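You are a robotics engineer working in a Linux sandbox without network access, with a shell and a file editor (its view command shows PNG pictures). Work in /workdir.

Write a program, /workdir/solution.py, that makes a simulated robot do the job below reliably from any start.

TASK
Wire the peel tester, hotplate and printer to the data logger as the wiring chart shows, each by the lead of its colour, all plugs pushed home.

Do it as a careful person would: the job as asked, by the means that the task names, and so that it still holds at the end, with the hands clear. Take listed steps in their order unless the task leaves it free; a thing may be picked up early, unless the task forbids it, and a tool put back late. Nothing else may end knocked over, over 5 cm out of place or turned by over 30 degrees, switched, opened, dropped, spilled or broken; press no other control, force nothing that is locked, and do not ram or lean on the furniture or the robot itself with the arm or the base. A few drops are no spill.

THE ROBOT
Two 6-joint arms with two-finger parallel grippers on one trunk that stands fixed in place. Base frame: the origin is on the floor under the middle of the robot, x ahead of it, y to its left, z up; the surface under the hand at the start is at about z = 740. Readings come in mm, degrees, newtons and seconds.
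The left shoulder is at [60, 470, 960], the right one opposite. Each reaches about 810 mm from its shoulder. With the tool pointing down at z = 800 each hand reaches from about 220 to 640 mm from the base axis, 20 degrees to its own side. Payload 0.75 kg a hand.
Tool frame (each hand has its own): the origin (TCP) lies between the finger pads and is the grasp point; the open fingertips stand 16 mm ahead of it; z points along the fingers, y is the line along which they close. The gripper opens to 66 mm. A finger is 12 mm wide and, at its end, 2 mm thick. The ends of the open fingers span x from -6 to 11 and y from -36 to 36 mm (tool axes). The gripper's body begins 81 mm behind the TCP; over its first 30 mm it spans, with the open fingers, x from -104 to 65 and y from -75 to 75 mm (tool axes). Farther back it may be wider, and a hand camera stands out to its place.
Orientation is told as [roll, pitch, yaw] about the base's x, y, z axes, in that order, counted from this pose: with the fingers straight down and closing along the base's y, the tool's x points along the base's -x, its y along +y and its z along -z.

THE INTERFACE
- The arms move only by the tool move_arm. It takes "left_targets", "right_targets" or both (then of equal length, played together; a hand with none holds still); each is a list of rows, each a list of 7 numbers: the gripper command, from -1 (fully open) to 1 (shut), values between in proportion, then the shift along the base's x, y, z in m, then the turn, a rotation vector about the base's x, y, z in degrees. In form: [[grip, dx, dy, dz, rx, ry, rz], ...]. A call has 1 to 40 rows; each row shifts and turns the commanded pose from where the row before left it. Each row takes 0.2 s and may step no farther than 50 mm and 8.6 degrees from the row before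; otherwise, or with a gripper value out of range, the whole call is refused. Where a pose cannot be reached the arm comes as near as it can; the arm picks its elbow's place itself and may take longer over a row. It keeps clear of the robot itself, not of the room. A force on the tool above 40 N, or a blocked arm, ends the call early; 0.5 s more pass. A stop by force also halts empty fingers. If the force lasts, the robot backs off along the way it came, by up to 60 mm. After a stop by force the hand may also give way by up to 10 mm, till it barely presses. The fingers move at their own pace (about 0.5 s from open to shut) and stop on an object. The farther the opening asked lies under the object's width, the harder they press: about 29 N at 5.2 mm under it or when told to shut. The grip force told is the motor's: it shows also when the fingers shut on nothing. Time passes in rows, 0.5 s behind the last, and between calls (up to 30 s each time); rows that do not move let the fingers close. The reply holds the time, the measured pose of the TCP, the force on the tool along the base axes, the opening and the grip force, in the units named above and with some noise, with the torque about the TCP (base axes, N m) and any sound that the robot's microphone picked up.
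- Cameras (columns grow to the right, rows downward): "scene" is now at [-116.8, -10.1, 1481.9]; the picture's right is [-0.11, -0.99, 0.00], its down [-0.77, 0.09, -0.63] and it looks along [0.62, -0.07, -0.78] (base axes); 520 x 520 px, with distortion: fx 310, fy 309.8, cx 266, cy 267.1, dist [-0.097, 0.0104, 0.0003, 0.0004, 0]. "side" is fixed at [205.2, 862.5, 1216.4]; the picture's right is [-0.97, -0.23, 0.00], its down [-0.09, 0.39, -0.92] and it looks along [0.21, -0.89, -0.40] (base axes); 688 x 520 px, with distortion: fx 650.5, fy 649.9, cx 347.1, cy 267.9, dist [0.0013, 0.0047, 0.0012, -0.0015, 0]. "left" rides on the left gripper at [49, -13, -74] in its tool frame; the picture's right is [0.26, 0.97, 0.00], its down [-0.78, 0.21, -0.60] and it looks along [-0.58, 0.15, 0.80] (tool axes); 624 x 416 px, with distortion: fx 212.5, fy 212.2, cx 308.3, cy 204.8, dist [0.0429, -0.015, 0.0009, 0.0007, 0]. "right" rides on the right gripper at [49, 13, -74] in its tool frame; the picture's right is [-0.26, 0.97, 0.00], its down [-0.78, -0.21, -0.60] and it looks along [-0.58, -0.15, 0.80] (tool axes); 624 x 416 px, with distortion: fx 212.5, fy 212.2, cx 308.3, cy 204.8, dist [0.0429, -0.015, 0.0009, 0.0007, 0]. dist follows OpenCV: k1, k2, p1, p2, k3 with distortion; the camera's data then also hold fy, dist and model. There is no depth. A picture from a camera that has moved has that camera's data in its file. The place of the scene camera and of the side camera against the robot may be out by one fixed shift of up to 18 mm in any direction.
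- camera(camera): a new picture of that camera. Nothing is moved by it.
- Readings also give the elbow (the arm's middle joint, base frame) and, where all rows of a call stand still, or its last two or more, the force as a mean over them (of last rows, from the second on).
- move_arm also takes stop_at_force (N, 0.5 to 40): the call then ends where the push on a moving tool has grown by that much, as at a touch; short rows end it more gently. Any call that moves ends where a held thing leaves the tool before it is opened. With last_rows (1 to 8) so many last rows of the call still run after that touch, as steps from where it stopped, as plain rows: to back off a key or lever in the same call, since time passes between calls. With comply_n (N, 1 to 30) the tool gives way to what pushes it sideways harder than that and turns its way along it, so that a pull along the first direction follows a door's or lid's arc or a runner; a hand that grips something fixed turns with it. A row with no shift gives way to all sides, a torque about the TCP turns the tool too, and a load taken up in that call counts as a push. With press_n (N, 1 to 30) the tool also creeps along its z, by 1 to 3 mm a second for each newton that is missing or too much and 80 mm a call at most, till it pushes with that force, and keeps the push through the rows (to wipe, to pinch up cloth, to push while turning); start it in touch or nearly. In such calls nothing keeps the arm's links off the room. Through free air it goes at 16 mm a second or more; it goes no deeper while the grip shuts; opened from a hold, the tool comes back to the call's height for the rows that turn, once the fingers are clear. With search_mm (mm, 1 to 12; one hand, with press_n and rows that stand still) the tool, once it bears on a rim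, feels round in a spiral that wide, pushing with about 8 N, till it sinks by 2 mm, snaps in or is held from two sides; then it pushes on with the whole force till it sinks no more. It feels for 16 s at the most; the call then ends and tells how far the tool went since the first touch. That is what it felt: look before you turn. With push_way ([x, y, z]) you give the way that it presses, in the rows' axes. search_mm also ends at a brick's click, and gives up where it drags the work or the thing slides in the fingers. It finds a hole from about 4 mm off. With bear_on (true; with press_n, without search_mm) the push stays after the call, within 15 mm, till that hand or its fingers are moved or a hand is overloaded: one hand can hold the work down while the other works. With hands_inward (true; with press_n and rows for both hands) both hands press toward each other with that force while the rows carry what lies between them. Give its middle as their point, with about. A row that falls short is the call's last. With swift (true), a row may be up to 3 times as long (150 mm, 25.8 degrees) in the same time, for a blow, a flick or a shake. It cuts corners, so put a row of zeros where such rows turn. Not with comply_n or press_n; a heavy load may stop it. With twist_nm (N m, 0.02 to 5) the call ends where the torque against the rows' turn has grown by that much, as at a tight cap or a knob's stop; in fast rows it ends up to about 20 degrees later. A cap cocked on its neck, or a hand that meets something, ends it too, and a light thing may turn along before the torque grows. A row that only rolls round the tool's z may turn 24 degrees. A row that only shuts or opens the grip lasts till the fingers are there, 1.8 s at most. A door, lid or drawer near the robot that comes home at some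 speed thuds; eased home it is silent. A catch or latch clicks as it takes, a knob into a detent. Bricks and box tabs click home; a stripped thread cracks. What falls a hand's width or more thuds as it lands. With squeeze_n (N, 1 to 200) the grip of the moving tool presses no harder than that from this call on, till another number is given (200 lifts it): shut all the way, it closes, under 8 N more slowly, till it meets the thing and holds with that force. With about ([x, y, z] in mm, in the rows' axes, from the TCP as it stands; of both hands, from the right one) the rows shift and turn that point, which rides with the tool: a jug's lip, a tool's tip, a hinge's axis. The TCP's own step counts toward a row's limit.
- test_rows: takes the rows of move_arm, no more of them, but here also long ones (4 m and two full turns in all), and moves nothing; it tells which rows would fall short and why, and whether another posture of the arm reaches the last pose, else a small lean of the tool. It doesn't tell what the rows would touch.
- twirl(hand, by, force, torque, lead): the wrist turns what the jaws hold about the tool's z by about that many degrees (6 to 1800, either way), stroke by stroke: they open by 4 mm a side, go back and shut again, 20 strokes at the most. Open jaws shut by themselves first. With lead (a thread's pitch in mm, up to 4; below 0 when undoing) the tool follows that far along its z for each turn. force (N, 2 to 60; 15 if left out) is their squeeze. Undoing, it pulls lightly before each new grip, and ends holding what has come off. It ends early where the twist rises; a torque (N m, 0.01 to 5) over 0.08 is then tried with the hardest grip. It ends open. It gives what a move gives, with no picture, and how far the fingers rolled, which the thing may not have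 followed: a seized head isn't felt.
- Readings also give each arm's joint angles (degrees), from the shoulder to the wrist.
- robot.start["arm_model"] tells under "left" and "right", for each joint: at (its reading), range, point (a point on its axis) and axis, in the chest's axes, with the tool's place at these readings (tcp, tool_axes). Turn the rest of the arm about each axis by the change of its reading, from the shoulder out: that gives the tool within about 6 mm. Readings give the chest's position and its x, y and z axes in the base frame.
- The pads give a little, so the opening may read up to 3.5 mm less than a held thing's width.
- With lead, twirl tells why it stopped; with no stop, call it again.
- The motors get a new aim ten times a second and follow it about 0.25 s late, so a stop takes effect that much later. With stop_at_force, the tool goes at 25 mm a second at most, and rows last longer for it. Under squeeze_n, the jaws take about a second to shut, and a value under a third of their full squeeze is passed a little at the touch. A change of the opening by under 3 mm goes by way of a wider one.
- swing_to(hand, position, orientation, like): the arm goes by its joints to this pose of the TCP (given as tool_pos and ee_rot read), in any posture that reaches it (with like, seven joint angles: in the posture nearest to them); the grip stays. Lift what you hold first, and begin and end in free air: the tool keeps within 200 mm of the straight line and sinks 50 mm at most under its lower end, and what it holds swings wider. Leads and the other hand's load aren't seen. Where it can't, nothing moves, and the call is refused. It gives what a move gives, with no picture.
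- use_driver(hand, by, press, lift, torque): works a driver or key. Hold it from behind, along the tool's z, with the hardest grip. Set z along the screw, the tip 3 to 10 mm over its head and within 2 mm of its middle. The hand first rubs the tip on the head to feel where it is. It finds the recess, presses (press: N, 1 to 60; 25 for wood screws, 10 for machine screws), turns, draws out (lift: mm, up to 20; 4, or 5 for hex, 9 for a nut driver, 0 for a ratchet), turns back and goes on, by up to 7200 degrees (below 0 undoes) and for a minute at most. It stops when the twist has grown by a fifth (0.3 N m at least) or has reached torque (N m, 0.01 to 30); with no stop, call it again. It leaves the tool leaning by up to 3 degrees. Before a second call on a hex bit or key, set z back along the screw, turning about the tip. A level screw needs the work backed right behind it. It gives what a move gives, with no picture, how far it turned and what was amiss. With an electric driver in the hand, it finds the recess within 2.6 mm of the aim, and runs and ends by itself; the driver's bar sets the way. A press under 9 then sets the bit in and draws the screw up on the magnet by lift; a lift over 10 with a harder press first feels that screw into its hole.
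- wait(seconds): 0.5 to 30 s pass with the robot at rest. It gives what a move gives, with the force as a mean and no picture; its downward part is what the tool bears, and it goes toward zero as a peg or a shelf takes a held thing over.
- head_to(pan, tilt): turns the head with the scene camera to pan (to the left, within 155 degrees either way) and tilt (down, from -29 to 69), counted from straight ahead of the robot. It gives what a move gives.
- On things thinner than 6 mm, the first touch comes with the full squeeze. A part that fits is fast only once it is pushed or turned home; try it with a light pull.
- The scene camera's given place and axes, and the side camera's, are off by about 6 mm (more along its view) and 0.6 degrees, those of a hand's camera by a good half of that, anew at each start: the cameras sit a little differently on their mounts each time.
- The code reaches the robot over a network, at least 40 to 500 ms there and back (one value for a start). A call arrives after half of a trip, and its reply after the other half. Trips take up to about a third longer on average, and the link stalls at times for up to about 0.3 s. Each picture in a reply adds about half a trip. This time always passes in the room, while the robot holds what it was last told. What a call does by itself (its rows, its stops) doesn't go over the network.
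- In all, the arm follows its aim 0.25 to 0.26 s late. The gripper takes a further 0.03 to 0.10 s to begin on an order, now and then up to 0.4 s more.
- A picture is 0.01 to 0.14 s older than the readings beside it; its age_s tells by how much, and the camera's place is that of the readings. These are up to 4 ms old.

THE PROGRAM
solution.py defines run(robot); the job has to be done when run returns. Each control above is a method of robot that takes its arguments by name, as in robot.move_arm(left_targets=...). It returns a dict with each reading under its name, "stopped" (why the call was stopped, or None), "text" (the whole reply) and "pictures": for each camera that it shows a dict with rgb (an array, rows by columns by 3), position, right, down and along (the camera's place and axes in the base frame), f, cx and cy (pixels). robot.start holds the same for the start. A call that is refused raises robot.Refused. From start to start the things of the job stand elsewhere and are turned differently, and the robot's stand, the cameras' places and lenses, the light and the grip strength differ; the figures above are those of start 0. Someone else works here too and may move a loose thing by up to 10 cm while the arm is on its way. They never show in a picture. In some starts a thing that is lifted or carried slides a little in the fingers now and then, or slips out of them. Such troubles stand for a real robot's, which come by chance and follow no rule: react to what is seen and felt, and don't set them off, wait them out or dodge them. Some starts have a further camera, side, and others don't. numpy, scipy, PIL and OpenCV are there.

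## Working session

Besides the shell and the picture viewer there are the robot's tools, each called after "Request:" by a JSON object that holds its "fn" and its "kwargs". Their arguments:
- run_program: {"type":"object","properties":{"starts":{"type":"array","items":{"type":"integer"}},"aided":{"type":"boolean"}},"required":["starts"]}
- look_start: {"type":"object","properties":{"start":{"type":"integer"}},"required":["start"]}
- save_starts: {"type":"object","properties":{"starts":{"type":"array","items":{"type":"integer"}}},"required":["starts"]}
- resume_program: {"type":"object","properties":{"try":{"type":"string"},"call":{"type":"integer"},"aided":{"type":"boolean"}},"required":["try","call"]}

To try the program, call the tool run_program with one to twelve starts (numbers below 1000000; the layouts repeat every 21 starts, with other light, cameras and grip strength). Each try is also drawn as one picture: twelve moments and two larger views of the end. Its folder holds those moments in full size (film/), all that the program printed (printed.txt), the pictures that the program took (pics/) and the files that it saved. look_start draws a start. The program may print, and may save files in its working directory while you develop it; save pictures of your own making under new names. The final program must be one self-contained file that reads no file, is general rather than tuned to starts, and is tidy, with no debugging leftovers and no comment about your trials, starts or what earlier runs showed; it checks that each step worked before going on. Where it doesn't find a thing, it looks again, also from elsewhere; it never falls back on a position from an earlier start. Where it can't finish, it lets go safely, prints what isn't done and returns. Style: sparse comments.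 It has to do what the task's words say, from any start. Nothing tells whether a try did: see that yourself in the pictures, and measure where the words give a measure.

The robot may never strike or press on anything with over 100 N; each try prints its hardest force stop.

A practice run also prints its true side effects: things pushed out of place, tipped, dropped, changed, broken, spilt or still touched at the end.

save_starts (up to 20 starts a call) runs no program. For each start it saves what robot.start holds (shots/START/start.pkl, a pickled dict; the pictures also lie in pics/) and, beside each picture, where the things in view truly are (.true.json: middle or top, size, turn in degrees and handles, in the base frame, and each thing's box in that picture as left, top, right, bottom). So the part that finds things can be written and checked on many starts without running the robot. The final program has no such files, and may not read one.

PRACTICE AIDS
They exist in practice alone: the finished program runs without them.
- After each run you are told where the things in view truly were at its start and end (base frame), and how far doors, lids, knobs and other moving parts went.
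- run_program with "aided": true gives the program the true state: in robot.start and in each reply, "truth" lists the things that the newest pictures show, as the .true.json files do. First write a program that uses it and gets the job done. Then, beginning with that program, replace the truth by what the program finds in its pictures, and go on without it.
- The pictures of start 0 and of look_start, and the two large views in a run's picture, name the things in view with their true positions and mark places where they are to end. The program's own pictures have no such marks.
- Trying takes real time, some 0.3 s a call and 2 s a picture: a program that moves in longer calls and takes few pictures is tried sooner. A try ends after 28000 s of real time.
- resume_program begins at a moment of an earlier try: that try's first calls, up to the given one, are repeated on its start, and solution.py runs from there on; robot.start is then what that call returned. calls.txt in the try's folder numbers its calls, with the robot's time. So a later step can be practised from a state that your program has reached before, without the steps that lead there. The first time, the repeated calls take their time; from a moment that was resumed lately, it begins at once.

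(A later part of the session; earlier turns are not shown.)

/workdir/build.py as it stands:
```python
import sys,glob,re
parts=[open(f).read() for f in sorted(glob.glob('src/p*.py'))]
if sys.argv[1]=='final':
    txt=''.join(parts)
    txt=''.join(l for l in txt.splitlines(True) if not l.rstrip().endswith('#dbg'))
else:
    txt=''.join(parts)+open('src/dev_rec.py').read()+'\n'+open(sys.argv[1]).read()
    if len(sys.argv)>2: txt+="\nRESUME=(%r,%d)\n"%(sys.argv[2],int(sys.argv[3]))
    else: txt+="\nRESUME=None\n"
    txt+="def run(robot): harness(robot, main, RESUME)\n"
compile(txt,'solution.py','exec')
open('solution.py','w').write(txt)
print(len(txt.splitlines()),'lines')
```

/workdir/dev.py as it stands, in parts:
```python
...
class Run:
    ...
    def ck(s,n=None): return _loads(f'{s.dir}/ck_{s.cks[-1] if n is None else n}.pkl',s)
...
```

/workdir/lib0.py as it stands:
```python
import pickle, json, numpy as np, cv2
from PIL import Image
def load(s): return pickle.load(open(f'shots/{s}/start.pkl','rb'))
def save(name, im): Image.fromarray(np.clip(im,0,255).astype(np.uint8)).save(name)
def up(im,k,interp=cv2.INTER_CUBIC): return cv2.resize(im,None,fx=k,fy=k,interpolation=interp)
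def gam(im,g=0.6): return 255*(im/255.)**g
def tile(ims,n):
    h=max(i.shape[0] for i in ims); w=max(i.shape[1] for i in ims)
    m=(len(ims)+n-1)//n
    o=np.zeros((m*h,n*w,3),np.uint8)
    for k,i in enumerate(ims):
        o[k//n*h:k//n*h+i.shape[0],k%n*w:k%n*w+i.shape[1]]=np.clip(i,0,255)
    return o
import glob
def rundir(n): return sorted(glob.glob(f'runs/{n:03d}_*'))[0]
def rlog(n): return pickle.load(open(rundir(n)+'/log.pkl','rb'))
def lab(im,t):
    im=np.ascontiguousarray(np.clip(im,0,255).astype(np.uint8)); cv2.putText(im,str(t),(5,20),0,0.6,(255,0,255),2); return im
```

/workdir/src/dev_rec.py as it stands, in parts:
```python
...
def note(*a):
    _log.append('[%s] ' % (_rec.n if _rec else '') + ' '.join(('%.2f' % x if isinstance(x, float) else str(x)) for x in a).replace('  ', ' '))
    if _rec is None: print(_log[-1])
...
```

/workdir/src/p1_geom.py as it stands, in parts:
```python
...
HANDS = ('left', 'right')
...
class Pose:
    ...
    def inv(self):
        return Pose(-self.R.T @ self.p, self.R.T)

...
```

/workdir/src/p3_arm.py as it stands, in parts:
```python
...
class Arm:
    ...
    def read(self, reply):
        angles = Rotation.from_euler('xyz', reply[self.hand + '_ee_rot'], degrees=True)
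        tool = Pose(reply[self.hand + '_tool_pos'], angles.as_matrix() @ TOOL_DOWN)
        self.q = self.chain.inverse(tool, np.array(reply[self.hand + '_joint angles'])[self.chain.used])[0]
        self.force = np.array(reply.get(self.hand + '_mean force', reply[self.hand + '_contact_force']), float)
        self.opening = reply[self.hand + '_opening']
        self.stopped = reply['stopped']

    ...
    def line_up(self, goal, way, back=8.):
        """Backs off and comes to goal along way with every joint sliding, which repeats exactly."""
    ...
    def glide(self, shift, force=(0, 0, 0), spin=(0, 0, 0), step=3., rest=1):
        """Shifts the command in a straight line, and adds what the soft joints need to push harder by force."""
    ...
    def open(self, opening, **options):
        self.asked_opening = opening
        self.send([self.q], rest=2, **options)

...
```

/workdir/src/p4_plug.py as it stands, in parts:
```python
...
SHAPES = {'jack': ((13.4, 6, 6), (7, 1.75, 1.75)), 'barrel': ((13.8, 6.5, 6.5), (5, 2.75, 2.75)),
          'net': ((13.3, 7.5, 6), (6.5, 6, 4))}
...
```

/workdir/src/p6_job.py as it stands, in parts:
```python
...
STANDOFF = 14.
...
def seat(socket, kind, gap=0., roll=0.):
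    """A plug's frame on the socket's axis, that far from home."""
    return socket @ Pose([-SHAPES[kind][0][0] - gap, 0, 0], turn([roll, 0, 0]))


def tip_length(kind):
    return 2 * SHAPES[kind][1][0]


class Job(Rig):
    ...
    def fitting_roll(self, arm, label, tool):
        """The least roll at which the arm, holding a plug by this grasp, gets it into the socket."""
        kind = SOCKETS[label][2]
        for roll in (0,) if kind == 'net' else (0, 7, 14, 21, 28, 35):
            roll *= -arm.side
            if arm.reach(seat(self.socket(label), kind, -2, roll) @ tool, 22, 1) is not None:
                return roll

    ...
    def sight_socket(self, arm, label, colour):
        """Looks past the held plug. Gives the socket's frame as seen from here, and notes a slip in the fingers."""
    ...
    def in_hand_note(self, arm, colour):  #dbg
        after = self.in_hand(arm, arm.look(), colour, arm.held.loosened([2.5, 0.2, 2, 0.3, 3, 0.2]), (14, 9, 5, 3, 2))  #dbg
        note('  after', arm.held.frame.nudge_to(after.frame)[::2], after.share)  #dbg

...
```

View /workdir/runs/013_start1/film.png

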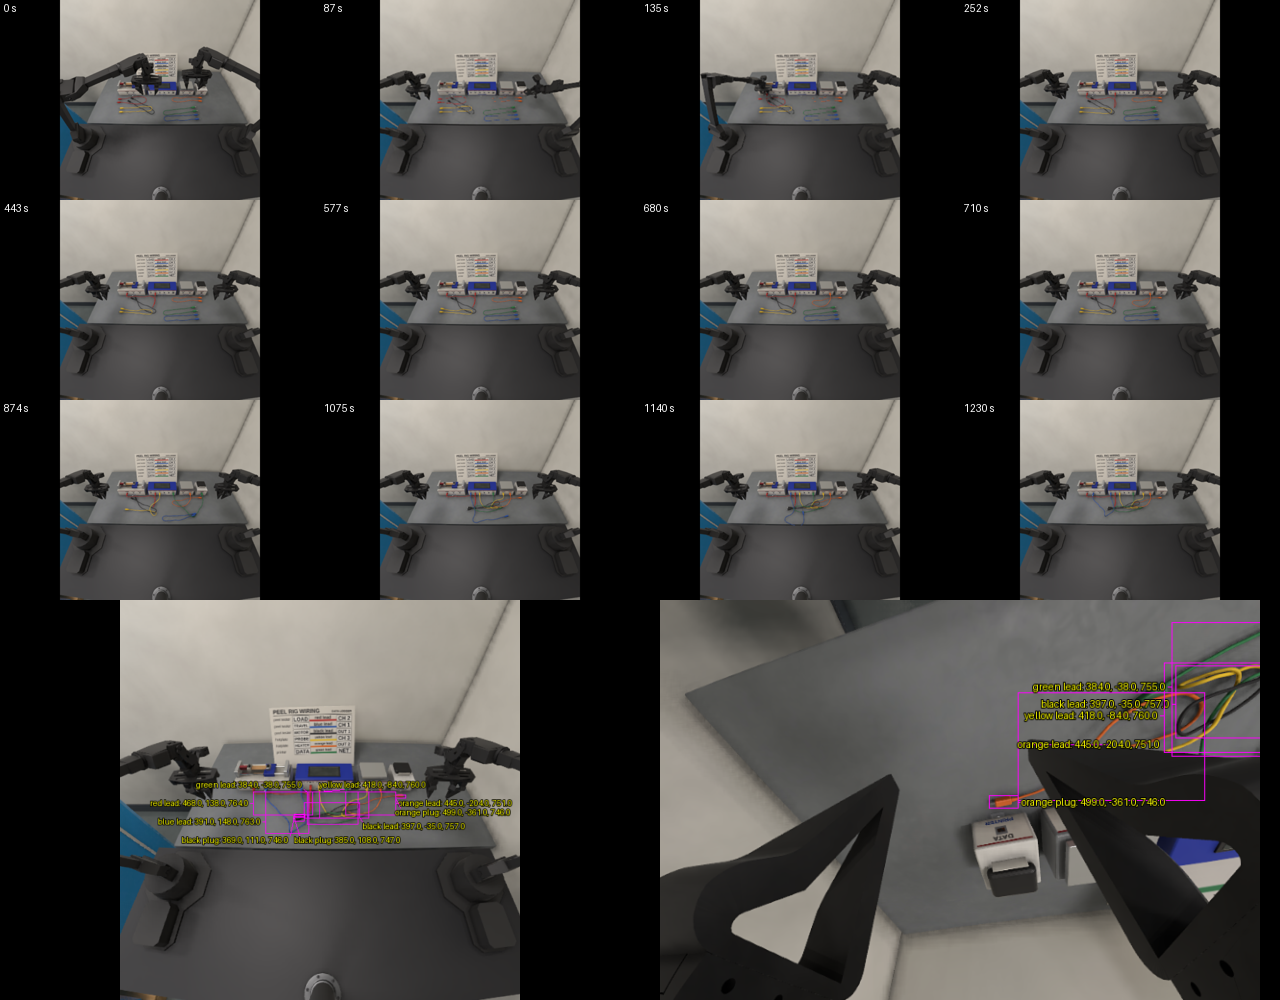

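```bash
cd /workdir && cat runs/013_start1/printed.txt | head -20; ls shots/1 shots/1/pics; python3 - <<'E'
exec(open('dev.py').read())
ims=[np.array(Image.open(glob.glob(f'shots/{s}/pics/*scene.png')[0]))[...,:3] for s in (1,2,3,4,5,6)]
save('v/a.png',tile([lab(up(i[60:330,30:500],1.6),s) for s,i in zip((1,2,3,4,5,6),ims)],2))
E
```

```text
{'LOAD': 'red', 'CH 2': 'red', 'HEATER': 'orange', 'DATA': 'green', 'NET': 'green', 'CH 3': 'yellow', 'PROBE': 'yellow', 'CH 1': 'blue', 'TRAVEL': 'blue'}
shots/1:
pics
start.pkl

shots/1/pics:
000_left.json
000_left.png
000_left.true.json
000_right.json
000_right.png
000_right.true.json
000_scene.json
000_scene.png
000_scene.true.json
000_side.json
000_side.png
000_side.true.json
```

View /workdir/v/a.png

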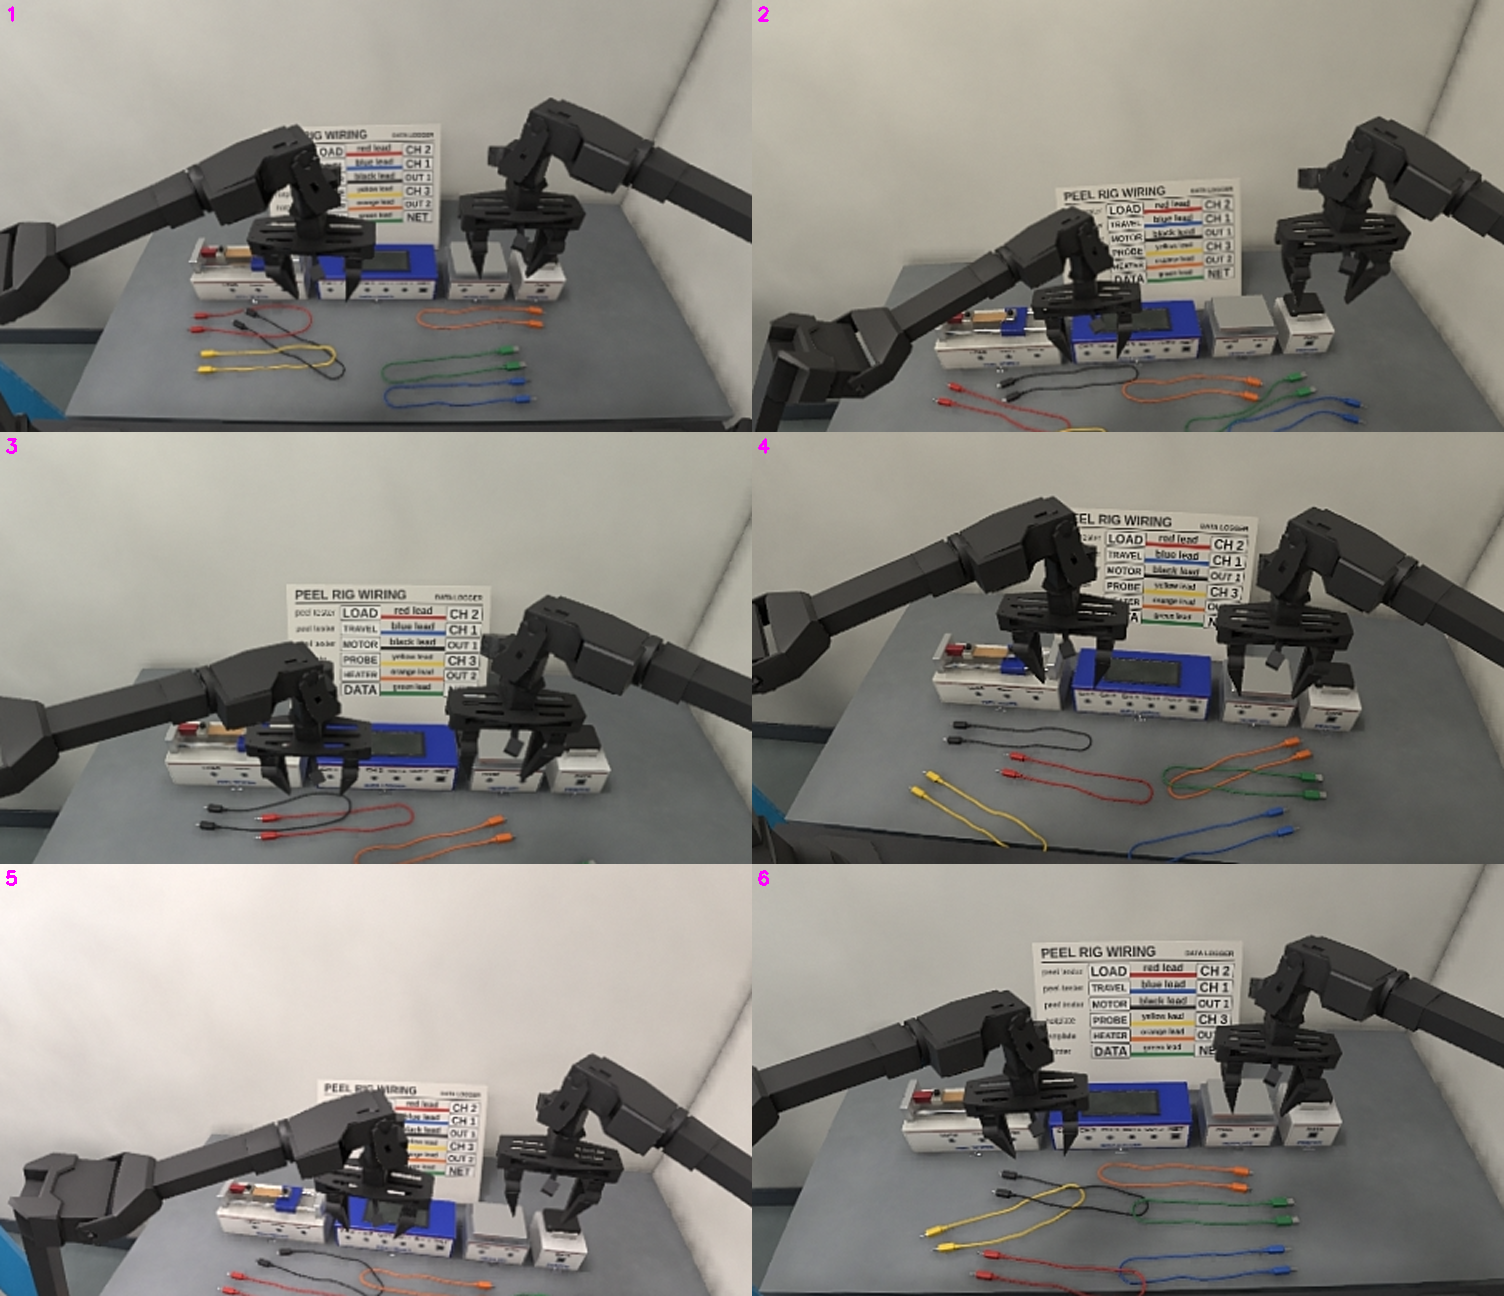

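```bash
cd /workdir && grep -l "search_mm\|press_n" *.py runs/*/solution.py; for r in 013_start1 013_start2; do ./lg $r | grep "push\|way \|TROUBLE" | grep -v "None\|no way" | cut -c1-190; done
```

```text
[43] way left LOAD [448.1 396.86 746.13] [ 0. -15. 0.]
[72] push True [-2.59 0.76 -0.44] -0.1/0 2.2/-0 4.6/0 6.4/0 7.3/1 7.9/3 8.4/5 10.4/7 12.9/7! 13.0/7 [13.04 -0.13 -0.1 ] [-7.2 0.7 8.4]
[96] way left CH 2 [389.47 431.39 746.1 ] [ 0. -15. 0.]
[121] push False [-2.33 0.23 0.4 ] -0.7/0 -0.5/1 -0.3/3 0.1/5 1.9/8 [ 2.65 -0.14 -0.48] [ 2.7 -4.5 4.4]
[146] push True [-2.66 0.55 0.65] -0.7/0 1.0/1 1.4/1 2.5/3 3.5/5 4.3/6 5.8/8 6.1/9 6.7/11 7.3/13 7.5/15 8.8/17 9.9/19 12.5/20! 12.9/20 [12.73 -0.29 -1.05] [-1.6 0.5 0.2]
[163] way left MOTOR [462.23 302.56 744.66] [ 0. -15. 0.]
[181] TROUBLE the left arm was stopped: stopped in row 4 (left hand): the arm was blocked; the commanded pose is now the measured one
[203] TROUBLE the black plug is no longer there
[219] TROUBLE the black plug is no longer there
[235] TROUBLE the black plug is no longer there
[272] way left MOTOR [365.53 86.8 748.96] [ 0. -7. 0.]
[275] TROUBLE the black plug is no longer there
[291] TROUBLE the black plug is no longer there
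[307] TROUBLE the black plug is no longer there
[311] way right HEATER [ 459.23 -357.33 746.3 ] [ 0. -15. 0.]
[343] push True [-2.23 0.01 0.28] 0.1/0 1.5/0 2.8/1 3.6/2 4.4/4 4.5/6 4.7/8 5.1/11 5.8/13 7.0/14 7.2/16 9.5/18! 11.0/18 [10.9 0.68 -0.38] [ 1.1 1.6 -3. ]
[374] way right DATA [ 346.81 -283.78 748.19] [ 0. -15. 0.]
[405] push True [-2.54 -0.62 0.19] -0.9/0 1.1/1 2.9/1 3.9/2 5.6/4 6.4/4 7.3/6 7.7/8 8.8/10 8.9/11 11.2/14! 12.9/14 [12.89 0.5 -0.28] [-2.4 -0.1 5.2]
[412] way right NET [ 415.95 -284.56 748.14] [ 0. -15. 0.]
[445] push True [-2.63 0.21 0.12] -0.4/0 1.2/0 2.0/1 3.0/3 4.1/4 5.7/6 6.2/7 6.5/9 7.5/11 7.7/12 8.0/15 9.9/17 12.1/17! 12.4/18 [12.27 0.92 -1.05] [2.8 5.9 4.4]
[452] way left CH 3 [342.55 349.22 746.92] [ 0. -15. 0.]
[484] push True [-3.27 -0. 0.1 ] -0.7/0 0.5/-0 0.7/1 0.8/4 2.9/6 3.9/6 5.8/8 7.2/8 7.5/10 8.2/12 8.6/14 9.5/16 12.3/17! 12.7/17 [12.89 -0.44 -0.21] [-1.7 1.1 4.7]
[508] way right PROBE [388.77 35.38 747.33] [ 5.97 -14.99 -0.79]
[543] push True [-2.69 -0.11 0.03] 0.0/0 1.8/-0 3.1/1 3.8/2 4.2/4 4.8/6 6.3/8 7.2/9 8.1/10 8.6/12 8.9/14 9.5/16 10.5/18 12.0/19! 13.3/20 [13.31 0.63 -0.46] [-3.2 0.3 1.3]
[567] way left CH 1 [304.94 -23.76 745.07] [ 0. -7. 0.]
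[600] push True [-2.65 -0.68 -0.42] -0.2/0 0.5/0 0.6/2 3.2/4 3.5/4 4.2/6 6.6/8 8.4/8 8.4/9 9.5/11 9.6/13 11.7/15 13.5/16! 13.5/16 [13.26 0.3 -0.59] [-3. 1.7 2.3]
[623] way left TRAVEL [334.87 -13.04 747.71] [ 0. -15. 0.]
[649] push False [-2.62 0.1 -0.27] -0.5/0 0.7/0 1.5/2 1.5/3 1.7/6 2.7/8 [ 3.1 0.44 -1.34] [-0.7 1. -1.9]
[664] push False [-2.65 -0.03 -0.54] -0.6/0 0.3/0 0.6/2 0.5/4 0.7/7 [ 0.41 -1.88 -1.65] [ 0.4 -1. 0.9]
[686] push True [-3.01 -0.74 -1.12] -0.5/0 1.5/-0 3.3/0 4.6/1 6.8/2 8.2/3 8.7/4 9.0/6 9.3/8 9.7/10 11.8/12 12.8/13! 13.9/14 [13.94 0.53 -0.25] [-10.3 4.6 6.9]
[39] way left LOAD [435.18 346.81 747.32] [ 0. -15. 0.]
[69] push True [-3.2 -0.15 0.08] 0.0/0 1.8/-1 2.7/0 5.2/2 7.0/2 7.2/2 7.8/5 8.0/6 8.8/9 11.0/10! 12.7/11 [12.77 -0.51 0.24] [-7.5 1.5 8. ]
[110] way left CH 2 [322.86 365.94 745.58] [ 0. -15. 0.]
[141] push True [-2.38 -0.16 0.2 ] -0.7/0 1.3/1 2.8/1 4.9/2 5.6/3 6.8/5 7.3/6 7.9/8 8.0/10 8.7/12 11.1/14 12.7/14! 12.9/15 [13.32 -1.06 -0.36] [-2.5 1.7 7. ]
[154] TROUBLE the right arm was stopped: stopped in row 10 (right hand): the force on the tool passed its limit at 40 N (the readings are from after the stop); the commanded pose is now the 
[170] way left MOTOR [445.63 209.11 745.5 ] [ 0. -7. 0.]
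[172] TROUBLE the black plug is no longer there
[184] way left MOTOR [446.17 209.34 745.04] [ 0. -7. 0.]
[186] TROUBLE the black plug is no longer there
[200] way left MOTOR [445.98 209.05 745.37] [ 0. -7. 0.]
[233] push True [-2. 1.16 -0.07] 0.8/0 2.1/-0 3.1/1 3.9/2 4.3/4 5.2/6 5.6/8 7.1/10 7.2/11 7.1/13 7.4/16 8.7/18 10.7/19! 11.8/20 [11.92 0.01 -1.68] [-0.8 3.9 5.4]
[237] TROUBLE the left arm was stopped: stopped in row 5 (left hand): the force on the tool passed its limit at 40 N (the readings are from after the stop); the commanded pose is now the mea
[251] TROUBLE the right arm was stopped: stopped in row 11 (right hand): the force on the tool passed its limit at 40 N (the readings are from after the stop); the commanded pose is now the 
[311] TROUBLE the left arm was stopped: stopped in row 22 (left hand): the force on the tool passed its limit at 40 N (the readings are from after the stop); the commanded pose is now the me
[320] way right HEATER [ 420.69 -271.3 745.75] [ 0. -15. 0.]
[347] push True [-2.86 0.11 0.12] -0.6/0 0.9/0 2.5/1 3.3/2 4.7/4 5.2/5 6.8/7 9.4/8! 9.8/8 [10.08 0.02 -0.1 ] [-6.3 -1.3 12.4]
[354] way right OUT 2 [ 459.17 -287.23 745.06] [ 0. -7. 0.]
[358] way right OUT 2 [ 459.12 -287.19 745.07] [ 0. -7. 0.]
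[362] way right OUT 2 [ 459.3 -286.88 745.06] [ 0. -7. 0.]
[366] way right OUT 2 [ 458.97 -287.04 745.13] [ 0. -7. 0.]
[370] way right OUT 2 [ 459.14 -287.28 745.18] [ 0. -7. 0.]
[374] way right OUT 2 [ 458.92 -287.16 745.35] [ 0. -7. 0.]
[378] way right DATA [ 423.41 -384.15 749.12] [ 0. -15. 0.]
[406] push True [-2.3 -0.52 0.66] -0.9/0 -0.6/1 1.6/3 4.0/4 5.3/4 5.9/5 7.0/7 8.6/8 10.7/9! 11.0/9 [11. 0.71 0.03] [-7.6 -0.2 11.5]
[468] way left CH 3 [311.49 286.52 745.89] [ 0. -15. 0.]
[502] push True [-2.41 -0.29 0.08] 0.4/0 1.5/-0 2.1/1 3.2/3 4.4/4 4.9/6 7.6/8 8.0/7 8.8/10 9.3/11 9.3/13 9.7/16 10.4/18 12.8/20 14.8/20! 14.9/20 [14.62 -0.75 -1.18] [ 1.5 -2.8 2.6]
[526] way right PROBE [280.4 109.86 747.65] [ 5.99 -6.99 -0.37]
[557] push True [-1.99 -0.02 -0.13] 0.3/0 2.8/0 3.8/0 6.2/2 7.4/2 8.6/3 9.5/4 9.9/6 12.0/8 13.7/8! 13.9/9 [13.88 -0.08 -0.72] [-3.8 -1.4 8.8]
[564] way right CH 1 [ 390.77 -477.62 746.45] [ 0. -15. 0.]
[587] push False [-2.99 -0.24 -0.2 ] -0.4/0 -0.4/-0 -0.5/2 -0.3/5 -0.3/7 [ -0.71 -3.95 -10.8 ] [ 2.3 4.7 -2. ]
[601] push False [-2.21 -0.13 -0.18] 0.3/0 1.1/-0 1.2/2 1.3/4 1.4/6 [ 1.36 0.8 -1.98] [-0.2 0.6 2.8]
[615] push False [-2.52 0.52 -0.29] -0.5/0 -0.3/1 -0.2/3 -0.1/5 -0.3/8 [ -0.72 -3.56 -10.69] [ 5.6 5.2 -1.8]
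[629] push False [-2.86 -0.18 -0.37] -0.3/0 0.4/-0 0.6/2 0.5/4 0.7/7 [-0.04 -0.21 -5.75] [-2. -0.1 -0.2]
[650] push False [-2.32 0.01 0.17] -0.2/0 1.3/0 1.8/1 3.1/3 3.0/5 3.4/7 3.6/9 3.8/12 3.9/14 4.0/16 4.9/19 5.0/20 [ 5.3 1.44 -0.44] [ 7.5 8.6 -1.5]
[665] push False [-2.18 -0.43 -0.64] -0.3/0 -0.0/1 0.0/3 0.1/5 0.2/8 [ -1.84 -6.03 -12.6 ] [-2. -2.1 -0.7]
[680] push False [-3.27 -0.15 0.1 ] -0.3/0 -0.3/-1 -0.2/2 -0.2/4 -0.3/7 [ -1.72 -3.24 -10.33] [-1.2 0.5 -0.4]
[682] TROUBLE the blue plug did not go into CH 1
[708] way left CH 1 [368.92 24.56 748.05] [ 0. -15. 0.]
[731] push False [-2.76 -1.03 0.93] -1.8/0 -1.8/2 -1.6/4 -1.9/6 [ -3.02 6.22 -13.2 ] [ 5. -6.6 -1.8]
[745] push False [-2.56 -0.18 -0.37] -1.3/0 -1.0/1 -0.9/3 -0.2/6 -0.1/8 [ 2.04 0.24 -0.28] [-1. 0. 2.4]
[758] push False [-1.46 -0.27 0.2 ] -1.5/0 -1.4/3 -1.2/5 -1.4/7 [ -2.9 5.56 -11.39] [ 3.8 -5.6 -0.5]
[772] push False [-2.71 0.67 -0.31] -0.2/0 0.1/-0 -0.0/2 0.1/5 0.4/7 [-1.15 -0.19 -4.07] [-1.4 0.9 0. ]
[785] push False [-2.03 -0.92 0.32] -1.5/0 -1.5/2 -1.4/4 -1.3/7 [-2.82 2.93 -8.45] [ 4.2 -4.7 -0.7]
[799] push False [-2.99 -1.26 0.12] -1.2/0 -1.0/1 -1.0/3 -1.2/5 -0.3/8 [-1.3 1.78 -5.06] [ 3.4 -3.9 -0.9]
[813] push False [-3.07 -0.19 0.46] -1.3/0 -1.4/1 -1.3/3 -1.4/6 -1.4/8 [ -2.07 6.8 -11.59] [ 4.5 -5.9 -2.3]
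[815] TROUBLE the blue plug did not go into CH 1
[824] way right CH 1 [ 420.83 -209.74 746.64] [ 0. -15. 0.]
[848] push False [-2.79 0.6 -0.98] -0.8/0 -0.4/0 -0.4/3 -0.3/5 0.1/8 [-1.04 -1.49 -7.36] [ 0.8 1.8 -0.7]
[862] push False [-3.53 0.58 -0.15] -1.0/0 -0.0/0 0.1/2 0.3/4 0.4/6 [ 0.03 1.48 -2.55] [2.8 3.6 1.5]
[876] push False [-2.29 0.02 -0.58] -0.2/0 0.4/0 0.3/2 0.5/5 0.4/7 [-1.19 -2.99 -7.25] [-1.9 -1.5 -0.9]
[890] push False [-2.3 -0.63 0.18] -0.4/0 0.7/1 1.0/2 1.0/4 1.1/7 [ 0.36 0.38 -3.14] [-2.5 -2.2 1.5]
[912] push False [-2.57 0.41 -0.36] 0.2/0 1.3/-0 2.4/1 2.8/3 3.0/5 4.3/7 4.2/8 4.2/11 4.7/13 4.6/15 6.4/18 6.4/19 6.6/21 [ 5.32 1.32 -0.28] [ 8.5 10.4 -2.2]
[935] push False [-2.03 0.2 -0.09] -0.0/0 0.5/0 2.8/3 3.1/3 3.0/5 3.2/7 6.4/10 6.2/9 6.4/12 6.7/14 7.5/16 7.8/18 9.5/20 [ 7.55 -0.35 -1.55] [-5. -3.1 -3.9]
[950] push False [-2.03 -0.17 -0.29] -0.3/0 -0.4/1 -0.3/3 -0.6/6 -0.5/9 [ -1.32 -3.52 -11.23] [8. 9.2 0. ]
[952] TROUBLE the blue plug did not go into CH 1
[961] way left CH 1 [359.73 -10.84 747.01] [ 5.97 -14.99 -0.79]
[986] push False [-2.43 0.85 -0.14] -0.2/0 0.3/0 0.6/2 0.7/4 0.9/7 [ 0.3 -0.73 -2.17] [ 2.1 -4.9 3.2]
[1000] push False [-2.45 0.47 0.05] -0.6/0 -0.3/1 -0.1/3 0.0/5 0.1/8 [ 0.82 0.14 -2.56] [ 2.8 -3.9 1. ]
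[1014] push False [-2.83 0.16 -0.59] -0.6/0 0.3/0 0.5/2 0.5/4 0.7/7 [ 0.7 -1.02 -1.65] [ 0.3 -3.7 6.2]
[1028] push False [-2.51 0.4 -0.32] -0.9/0 -0.6/1 -0.5/3 -0.1/5 -0.0/8 [-0.54 -1.95 -1.44] [ 0.7 -1.7 2.5]
[1041] push False [-2.51 -0.41 0.18] -1.5/0 -1.4/1 -1.5/4 -1.4/6 [-2.31 2.39 -7.94] [ 3.6 -3.6 -1.6]
[1054] push False [-2.36 -0.36 0.94] -1.6/0 -1.5/2 -1.5/4 -1.4/7 [-1.63 2.86 -7.58] [ 4.6 -3.6 -1.1]
[1068] push False [-2.97 -0.16 -0.26] -1.6/0 -1.4/1 -1.3/3 -1.2/6 -1.3/8 [-1.58 3.43 -8.4 ] [ 2.9 -4.8 -0.7]
[1070] TROUBLE the blue plug did not go into CH 1
[1079] way left CH 1 [368.88 139.95 746.83] [ 0. -15. 0.]
[1110] push True [-2.27 -0.29 -0.71] 0.0/0 0.5/0 2.3/2 2.8/3 5.7/5 6.5/5 7.3/6 8.0/8 8.3/10 9.9/12 12.0/13! 12.9/13 [13.12 -0.65 0.08] [-1. -0.7 8.9]
[1117] way left TRAVEL [394.65 232.39 746.01] [ 5.99 -6.99 -0.37]
[1149] push True [-1.65 -0.15 -0.2 ] 0.7/0 2.1/0 3.5/1 4.5/2 4.8/4 7.3/6 7.9/6 8.8/8 9.1/10 9.6/12 10.9/14 12.8/15! 14.2/16 [14.07 -0.34 -0.6 ] [-4.3 1.6 1.2]
```

```bash
cd /workdir && cat > e6.py <<'E'
def main(robot, job=None):
    arm = job.arms['left']; label = 'CH 2'; colour = 'red'
    kind = arm.held.kind; length = tip_length(kind)
    roll = job.fitting_roll(arm, label, arm.held.frame.inv())
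    place = lambda socket, gap, off=(0, 0): seat(socket @ Pose([0, *off]), kind, gap, roll) @ arm.held.frame.inv()
    socket = job.socket(label); way = socket.R[:, 0]
    tip = Pose([SHAPES[kind][0][0] + length, 0, 0])
    held0 = arm.held
    for off in ((0, 0), (0, 2.5), (0, -2.5), (2.5, 0), (-2.5, 0), (0, 0)):
        arm.line_up(place(socket, length + STANDOFF), way)
        s = job.sight_socket(arm, label, colour)
        arm.held = held0
        where = lambda: (s.inv() @ arm.pose @ arm.held.frame @ tip).p
        for depth in (-10, -7, -4.5, -2.5):
            o = where() - np.r_[0, off]
            arm.glide(s.R @ np.r_[depth - o[0], -0.7 * o[1:]])
        before = where()
        r = robot.move_arm(left_targets=[[1., 0, 0, 0, 0, 0, 0]] * 10, press_n=15, search_mm=4, push_way=way.tolist())
        arm.read(r); arm.slack = np.zeros(6)
        note('off', off, before, '->', where(), arm.force, r.get('heard'), r['stopped'], r['clock'])
        note(r['text'][:330].replace('\n', ' | '))
        job.in_hand_note(arm, colour)
        tr = []
        for k in range(14):
            if where()[0] < -8: break
            arm.glide(-3 * way); tr.append(np.r_[where(), arm.force[0]].round(1).tolist())
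        note('pull', tr)
        job.in_hand_note(arm, colour)
E
python3 build.py e6.py 013_start1 111
```

```text
1356 lines
```

Request:
{"fn": "resume_program", "kwargs": {"try": "013_start1", "call": 111}}

```text
start 1: the program ran to its end; ended at 208 s after 2 calls; force stops 0; side effects: none; picture: runs/014_start1/film.png
truly, at the start (base frame, mm): red lead middle [470.0, 255.0, 744.0]; red plug middle [444.0, 401.0, 746.0], turned 3.0 degrees; red plug middle [484.0, 404.0, 746.0], turned 3.0 degrees; blue lead middle [286.0, -138.0, 742.0]; blue plug middle [273.0, -289.0, 746.0], turned -177.0 degrees; blue plug middle [313.0, -287.0, 746.0], turned -177.0 degrees; black lead middle [398.0, 169.0, 743.0]; black plug middle [457.0, 306.0, 746.0], turned -29.0 degrees; black plug middle [492.0, 285.0, 746.0], turned -28.0 degrees; yellow lead middle [369.0, 207.0, 744.0]; yellow plug middle [339.0, 355.0, 746.0], turned 4.0 degrees; yellow plug middle [378.0, 359.0, 746.0], turned 4.0 degrees; orange lead middle [484.0, -212.0, 742.0]; orange plug middle [460.0, -354.0, 746.0], turned 167.0 degrees; orange plug middle [499.0, -363.0, 746.0], turned 167.0 degrees; green lead middle [350.0, -131.0, 742.0]
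truly, at the end (base frame, mm): red lead middle [378.0, 290.0, 749.0]; red plug middle [523.0, 330.0, 776.0], turned -89.0 degrees; red plug middle [426.0, 405.0, 746.0], turned -70.0 degrees; blue lead middle [286.0, -138.0, 742.0]; blue plug middle [273.0, -289.0, 746.0], turned -177.0 degrees; blue plug middle [313.0, -287.0, 746.0], turned -177.0 degrees; black lead middle [398.0, 169.0, 743.0]; black plug middle [457.0, 306.0, 746.0], turned -29.0 degrees; black plug middle [492.0, 285.0, 746.0], turned -27.0 degrees; yellow lead middle [370.0, 207.0, 744.0]; yellow plug middle [339.0, 355.0, 746.0], turned 4.0 degrees; yellow plug middle [379.0, 358.0, 746.0], turned 3.0 degrees; orange lead middle [484.0, -212.0, 742.0]; orange plug middle [460.0, -354.0, 746.0], turned 167.0 degrees; orange plug middle [499.0, -363.0, 746.0], turned 167.0 degrees; green lead middle [350.0, -131.0, 742.0]
Traceback (most recent call last):
  File "solution.py", line 1319, in harness
    if resume: main(r, _loads('/workdir/runs/%s/ck_%d.pkl' % resume, r))
               ~~~~^^^^^^^^^^^^^^^^^^^^^^^^^^^^^^^^^^^^^^^^^^^^^^^^^^^^^
  File "solution.py", line 1336, in main
    s = job.sight_socket(arm, label, colour)
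  File "solution.py", line 1153, in sight_socket
    self.check_hold(arm)
    ~~~~~~~~~~~~~~~^^^^^
  File "solution.py", line 1115, in check_hold
    raise Trouble('the fingers are %.1f mm apart, not on a plug' % arm.opening)
sol.Trouble: the fingers are 0.0 mm apart, not on a plug
```

```bash
cd /workdir; ls runs | tail -1; cat runs/014*/log.txt | cut -c1-420 | grep -v "slip\|socket"
```

```text
014_start1
[113] Traceback (most recent call last):
 File "solution.py", line 1319, in harness
  if resume: main(r, _loads('/workdir/runs/%s/ck_%d.pkl' % resume, r))
        ~~~~^^^^^^^^^^^^^^^^^^^^^^^^^^^^^^^^^^^^^^^^^^^^^^^^^^^^^
 File "solution.py", line 1336, in main
  self.check_hold(arm)
  ~~~~~~~~~~~~~~~^^^^^
 File "solution.py", line 1115, in check_hold
  raise Trouble('the fingers are %.1f mm apart, not on a plug' % arm.opening)
sol.Trouble: the fingers are 0.0 mm apart, not on a plug

[113] wall 3.95 in calls 2.84
```

```bash
cd /workdir && sed -i "s/label = 'CH 2'/label = 'LOAD'/" e6.py && python3 build.py e6.py 013_start1 57
```

```text
1356 lines
```

Request:
{"fn": "resume_program", "kwargs": {"try": "013_start1", "call": 57}}

```text
start 1: the program ran to its end; ended at 230 s after 96 calls; force stops 0; side effects: lg red lead a is still touched; picture: runs/015_start1/film.png
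truly, at the start (base frame, mm): red lead middle [470.0, 255.0, 744.0]; red plug middle [444.0, 401.0, 746.0], turned 3.0 degrees; red plug middle [484.0, 404.0, 746.0], turned 3.0 degrees; blue lead middle [286.0, -138.0, 742.0]; blue plug middle [273.0, -289.0, 746.0], turned -177.0 degrees; blue plug middle [313.0, -287.0, 746.0], turned -177.0 degrees; black lead middle [398.0, 169.0, 743.0]; black plug middle [457.0, 306.0, 746.0], turned -29.0 degrees; black plug middle [492.0, 285.0, 746.0], turned -28.0 degrees; yellow lead middle [369.0, 207.0, 744.0]; yellow plug middle [339.0, 355.0, 746.0], turned 4.0 degrees; yellow plug middle [378.0, 359.0, 746.0], turned 4.0 degrees; orange lead middle [484.0, -212.0, 742.0]; orange plug middle [460.0, -354.0, 746.0], turned 167.0 degrees; orange plug middle [499.0, -363.0, 746.0], turned 167.0 degrees; green lead middle [350.0, -131.0, 742.0]
truly, at the end (base frame, mm): red lead middle [452.0, 256.0, 748.0]; red plug middle [501.0, 331.0, 769.0], turned -89.0 degrees; red plug middle [484.0, 404.0, 746.0], turned 5.0 degrees; blue lead middle [286.0, -138.0, 742.0]; blue plug middle [273.0, -289.0, 746.0], turned -177.0 degrees; blue plug middle [313.0, -287.0, 746.0], turned -177.0 degrees; black lead middle [398.0, 169.0, 743.0]; black plug middle [458.0, 306.0, 746.0], turned -30.0 degrees; black plug middle [492.0, 285.0, 746.0], turned -28.0 degrees; yellow lead middle [369.0, 207.0, 744.0]; yellow plug middle [339.0, 355.0, 746.0], turned 4.0 degrees; yellow plug middle [378.0, 359.0, 746.0], turned 4.0 degrees; orange lead middle [484.0, -212.0, 742.0]; orange plug middle [460.0, -354.0, 746.0], turned 167.0 degrees; orange plug middle [499.0, -363.0, 746.0], turned 167.0 degrees; green lead middle [350.0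, -131.0, 742.0]
```

```bash
cd /workdir; ls runs | tail -1; cat runs/015*/log.txt | cut -c1-420 | grep -v "slip\|socket"
```

```text
015_start1
[64] off (0, 0) [-2.25 1.04 -0.3 ] -> [12.52 -0.16 -2.3 ] [-11.33  2.29  4.2 ] snap stopped in row 10 (left hand): it sank and bears again, or is held from two sides; the commanded pose is now the measured one 129.10
[64] clock: 129.1 | left_tool_pos: [517.3, 332.2, 786.2] | left_ee_rot: [0.3, -11.0, 4.6] | left_contact_force: [-2.3, 1.5, 4.2] | left_mean force: [-11.33, 2.29, 4.2] | left_moment: [0.03, -0.26, -0.05] | left_opening: 11.0 | left_gripper_force: 22.8 | left_joint angles: [18.7, 33.4, 0.0, 97.2, -7.2, 39.6, 28.4] | left_elbow: [264.7, 401.6, 1174.0] | r
[65]  after [-0.58 1.91 -4.83] 0.86
[72] pull [[12.5, -0.2, -2.2, 3.0], [12.4, -0.1, -2.1, 7.2], [10.3, -0.0, -2.0, 12.8], [5.2, -0.2, -2.0, 6.9], [-1.1, 0.3, -3.5, 3.2], [-5.7, 1.4, -6.6, 4.4], [-9.5, 1.3, -8.9, 4.3]]
[73]  after [-0.73 2.08 -3.19] 0.80
[80] off (0, 2.5) [-2.89 0.19 3.61] -> [13.11 -0.04 -2.25] [-9.77 2.31 1.47] snap stopped in row 10 (left hand): it sank and bears again, or is held from two sides; the commanded pose is now the measured one 146.30
[80] clock: 146.3 | left_tool_pos: [517.5, 332.1, 785.8] | left_ee_rot: [-0.2, -11.5, 5.2] | left_contact_force: [-3.4, 0.5, 5.4] | left_mean force: [-9.77, 2.31, 1.47] | left_moment: [0.05, -0.03, 0.03] | left_opening: 11.0 | left_gripper_force: 23.3 | left_joint angles: [18.6, 33.2, 0.0, 97.7, -7.0, 38.7, 28.8] | left_elbow: [264.4, 402.8, 1180.0] | r
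[81]  after [-0.57 1.95 -4.71] 0.83
[88] pull [[12.9, -0.1, -2.1, 5.9], [12.5, 0.0, -1.8, 11.6], [11.3, 0.2, -2.2, 11.9], [6.1, -0.1, -2.2, 6.4], [1.6, -0.2, -2.2, 4.0], [-4.7, 1.2, -6.1, 3.5], [-8.6, 1.6, -8.9, 4.8]]
[89]  after [-0.8  2.15 -3.47] 0.76
[96] off (0, -2.5) [-2.59 -0.3 -2.18] -> [12.81 -0.2 -2.4 ] [-11.47  2.56  3.96] snap stopped in row 10 (left hand): it sank and bears again, or is held from two sides; the commanded pose is now the measured one 165.60
[96] clock: 165.6 | left_tool_pos: [517.3, 332.2, 785.8] | left_ee_rot: [0.0, -11.4, 4.9] | left_contact_force: [-3.5, 1.6, 4.6] | left_mean force: [-11.47, 2.56, 3.96] | left_moment: [0.0, -0.23, -0.05] | left_opening: 11.0 | left_gripper_force: 23.1 | left_joint angles: [18.7, 33.3, 0.0, 97.6, -7.2, 38.9, 28.7] | left_elbow: [262.8, 400.4, 1180.8] | r
[97]  after [-0.52 1.94 -4.51] 0.84
[104] pull [[12.7, -0.2, -2.3, 5.0], [12.5, -0.2, -2.1, 11.1], [10.9, -0.1, -2.1, 12.3], [5.5, -0.1, -2.5, 6.6], [1.3, -0.3, -2.6, 4.5], [-5.2, 0.9, -6.7, 4.3], [-8.8, 1.2, -9.3, 4.7]]
[105]  after [-0.89 2.26 -4.09] 0.78
[112] off (2.5, 0) [-1.96 2.51 -1.11] -> [13.08 -0.18 -2.75] [-10.49  1.82  3.49] snap stopped in row 10 (left hand): it sank and bears again, or is held from two sides; the commanded pose is now the measured one 184.10
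[112] clock: 184.1 | left_tool_pos: [517.3, 332.4, 785.4] | left_ee_rot: [-0.2, -11.5, 4.4] | left_contact_force: [-2.9, 1.2, 4.4] | left_mean force: [-10.49, 1.82, 3.49] | left_moment: [-0.02, -0.18, -0.01] | left_opening: 11.0 | left_gripper_force: 22.5 | left_joint angles: [18.5, 33.3, 0.0, 97.8, -6.8, 38.5, 27.8] | left_elbow: [264.1, 403.1, 1175.1
[113]  after [-0.47 1.9 -4.68] 0.86
[120] pull [[13.0, -0.1, -2.7, 4.3], [12.8, -0.1, -2.5, 9.7], [12.0, 0.1, -2.5, 12.9], [9.3, -0.1, -2.6, 12.5], [1.9, -0.2, -2.8, 4.1], [-5.4, 1.8, -7.5, 4.0], [-8.1, 1.3, -9.4, 4.4]]
[121]  after [-0.72 2.14 -3.55] 0.80
[128] off (-2.5, 0) [-2.25 -1.79 0.04] -> [13.04 -0.3 -2.97] [-11.29  2.71  4.03] snap stopped in row 10 (left hand): it sank and bears again, or is held from two sides; the commanded pose is now the measured one 204.30
[128] clock: 204.3 | left_tool_pos: [517.4, 332.2, 785.2] | left_ee_rot: [-0.2, -11.4, 4.9] | left_contact_force: [-3.2, 0.6, 6.2] | left_mean force: [-11.29, 2.71, 4.03] | left_moment: [0.01, -0.15, -0.05] | left_opening: 11.0 | left_gripper_force: 23.0 | left_joint angles: [18.6, 33.3, 0.0, 97.6, -6.9, 38.8, 28.4] | left_elbow: [265.4, 401.4, 1176.1]
[129]  after [-0.5  2.02 -4.76] 0.88
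[136] pull [[13.0, -0.3, -2.9, 3.4], [12.7, -0.2, -2.7, 9.9], [12.4, -0.1, -2.3, 13.2], [9.0, -0.2, -2.7, 13.3], [2.7, -0.3, -3.0, 4.4], [-5.2, 1.8, -7.2, 4.4], [-8.6, 1.7, -8.9, 4.4]]
[137]  after [-0.85 2.25 -3.61] 0.75
[144] off (0, 0) [-2.79 0.3 -0.43] -> [13.06 -0.16 -3.16] [-11.09  2.5  3.18] snap stopped in row 10 (left hand): it sank and bears again, or is held from two sides; the commanded pose is now the measured one 223.00
[144] clock: 223.0 | left_tool_pos: [517.5, 332.2, 785.3] | left_ee_rot: [0.1, -11.1, 4.7] | left_contact_force: [-2.9, 0.8, 5.3] | left_mean force: [-11.09, 2.5, 3.18] | left_moment: [0.0, -0.15, -0.05] | left_opening: 11.0 | left_gripper_force: 22.7 | left_joint angles: [18.6, 33.5, 0.0, 97.3, -7.1, 39.3, 28.4] | left_elbow: [264.3, 400.2, 1174.3] | ri
[145]  after [-0.64 2.16 -5. ] 0.82
[152] pull [[12.9, -0.1, -3.0, 4.9], [12.7, -0.1, -2.9, 11.3], [11.4, -0.1, -2.7, 13.0], [9.2, -0.0, -3.0, 13.0], [2.1, -0.1, -3.0, 4.5], [-5.0, 0.8, -7.3, 3.2], [-8.9, 0.9, -10.1, 5.2]]
[153]  after [-0.78 2.35 -3.95] 0.76
[153] wall 149.46 in calls 144.91
```

```bash
cd /workdir && cat > t7.py <<'E'
exec(open('dev.py').read())
r=Run('013_start2'); job=r.ck()
for n in (154,237,251,311):
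    for k in range(n-2,n+1):
        c=r.calls[k]
        if c[0]!='move_arm': print(k,c[0]); continue
        h=[h for h in HANDS if h+'_targets' in c[1]][0]; rows=np.array(c[1][h+'_targets'])
        e=c[2]; print(k,h,len(rows),'sum',rows.sum(0)[1:4]*1000,'pos',e[h+'_tool_pos'],e[h+'_ee_rot'],'F',e[h+'_contact_force'],'q',e[h+'_joint angles'], e.get('heard'))
    print(np.array(c[1][h+'_targets'])[:,1:]*[1000,1000,1000,1,1,1] if n in (154,237) else '')
print({n:f.p for n,f in job.frames.items()})
E
python3 t7.py
```

```text
152 right 18 sum [ 173.79 -147.15 -155.59] pos [496.6, -543.1, 802.2] [1.1, -35.1, 22.1] F [-1.7, 0.1, 1.8] q [-19.9, 24.3, 0.0, 120.0, 70.3, 25.0, -105.2] None
153 camera
154 right 13 sum [-341.2  -200.58   11.45] pos [275.4, -715.2, 806.0] [-0.4, -34.4, 13.3] F [-1.0, 2.6, 1.3] q [-68.7, 16.2, 0.0, 134.1, 59.1, 40.6, -131.8] None
[[-13.38 -21.     3.39  -0.36  -0.05  -0.97]
 [-13.38 -21.     3.39  -0.36  -0.05  -0.97]
 [-28.44 -39.22  -0.36  -0.47   0.36  -2.4 ]
 [-32.04 -34.04  -0.18  -0.32   0.31  -2.4 ]
 [-34.79 -28.56   0.02  -0.19   0.24  -2.41]
 [-36.66 -22.93   0.24  -0.08   0.13  -2.43]
 [-37.67 -17.28   0.47   0.     0.01  -2.45]
 [-37.85 -11.74   0.72   0.06  -0.13  -2.47]
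 [-37.23  -6.43   0.98   0.08  -0.29  -2.5 ]
 [-35.88  -1.45   1.26   0.07  -0.45  -2.53]
 [-33.88   3.08   1.54   0.02  -0.61  -2.57]
 [  0.     0.     0.     0.     0.     0.  ]
 [  0.     0.     0.     0.     0.     0.  ]]
235 left 2 sum [0. 0. 0.] pos [517.9, 147.5, 787.3] [4.1, -11.2, -6.0] F [-3.3, 5.1, -0.8] q [38.5, 48.5, 0.0, 67.4, -11.2, 57.3, 38.4] None
236 left 4 sum [-0.95 -0.57 57.39] pos [516.3, 153.2, 825.0] [5.5, -9.9, -4.6] F [-2.2, 7.4, -6.3] q [38.4, 45.6, 0.0, 65.2, -11.1, 64.5, 38.5] None
237 left 11 sum [-186.24  257.69  118.9 ] pos [490.8, 173.3, 814.0] [9.2, -2.8, -6.6] F [-1.3, -0.1, -0.9] q [38.1, 45.2, 0.0, 68.0, -9.9, 69.6, 35.3] None
[[  0.37   0.44  22.98   0.09  -0.1    0.37]
 [ -0.55   1.02  23.07   0.06  -0.08   0.37]
 [ -7.63  35.75  14.82   0.62   1.19   0.23]
 [-11.32  31.1   17.32   0.24   0.76  -0.1 ]
 [-15.01  30.93  14.8    0.19   0.76  -0.09]
 [-18.49  30.3   12.06   0.14   0.76  -0.09]
 [-21.72  29.24   9.13   0.09   0.75  -0.08]
 [-24.62  27.77   6.05   0.04   0.74  -0.07]
 [-27.14  25.94   2.85  -0.01   0.73  -0.06]
 [-29.25  23.79  -0.43  -0.06   0.72  -0.06]
 [-30.89  21.39  -3.76  -0.1    0.7   -0.05]]
249 right 5 sum [  4.87 100.08  12.41] pos [486.7, -541.1, 809.2] [-0.1, -34.9, 23.2] F [2.7, -2.3, -3.0] q [-19.8, 21.8, 0.0, 122.5, 70.3, 24.4, -106.0] None
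250 camera
251 right 13 sum [-329.59 -206.4    -2.77] pos [264.2, -716.3, 807.7] [-0.6, -34.7, 12.7] F [-1.6, 2.2, 2.2] q [-70.9, 15.5, 0.0, 135.1, 58.9, 41.2, -133.3] None

309 camera
310 left 4 sum [ 2.96 -0.44 58.81] pos [485.1, 205.3, 806.1] [-21.0, -4.0, 110.2] F [-0.2, 0.2, -3.9] q [39.8, 36.5, 0.0, 88.8, -26.5, 50.2, 165.5] None
311 left 24 sum [-64.72 143.53  -4.39] pos [419.7, 310.9, 826.0] [-0.8, -9.8, 7.5] F [4.9, -1.7, -4.5] q [26.3, 17.2, 0.0, 116.3, -7.7, 38.3, 39.4] None

{'DATA LOGGER': array([531.34, -48.45, 775.52]), 'PEEL TESTER': array([528.74, 241.42, 775.9 ]), 'HOTPLATE': array([ 532.21, -278.53,  775.45]), 'PRINTER': array([ 533.05, -423.34,  775.23])}
```

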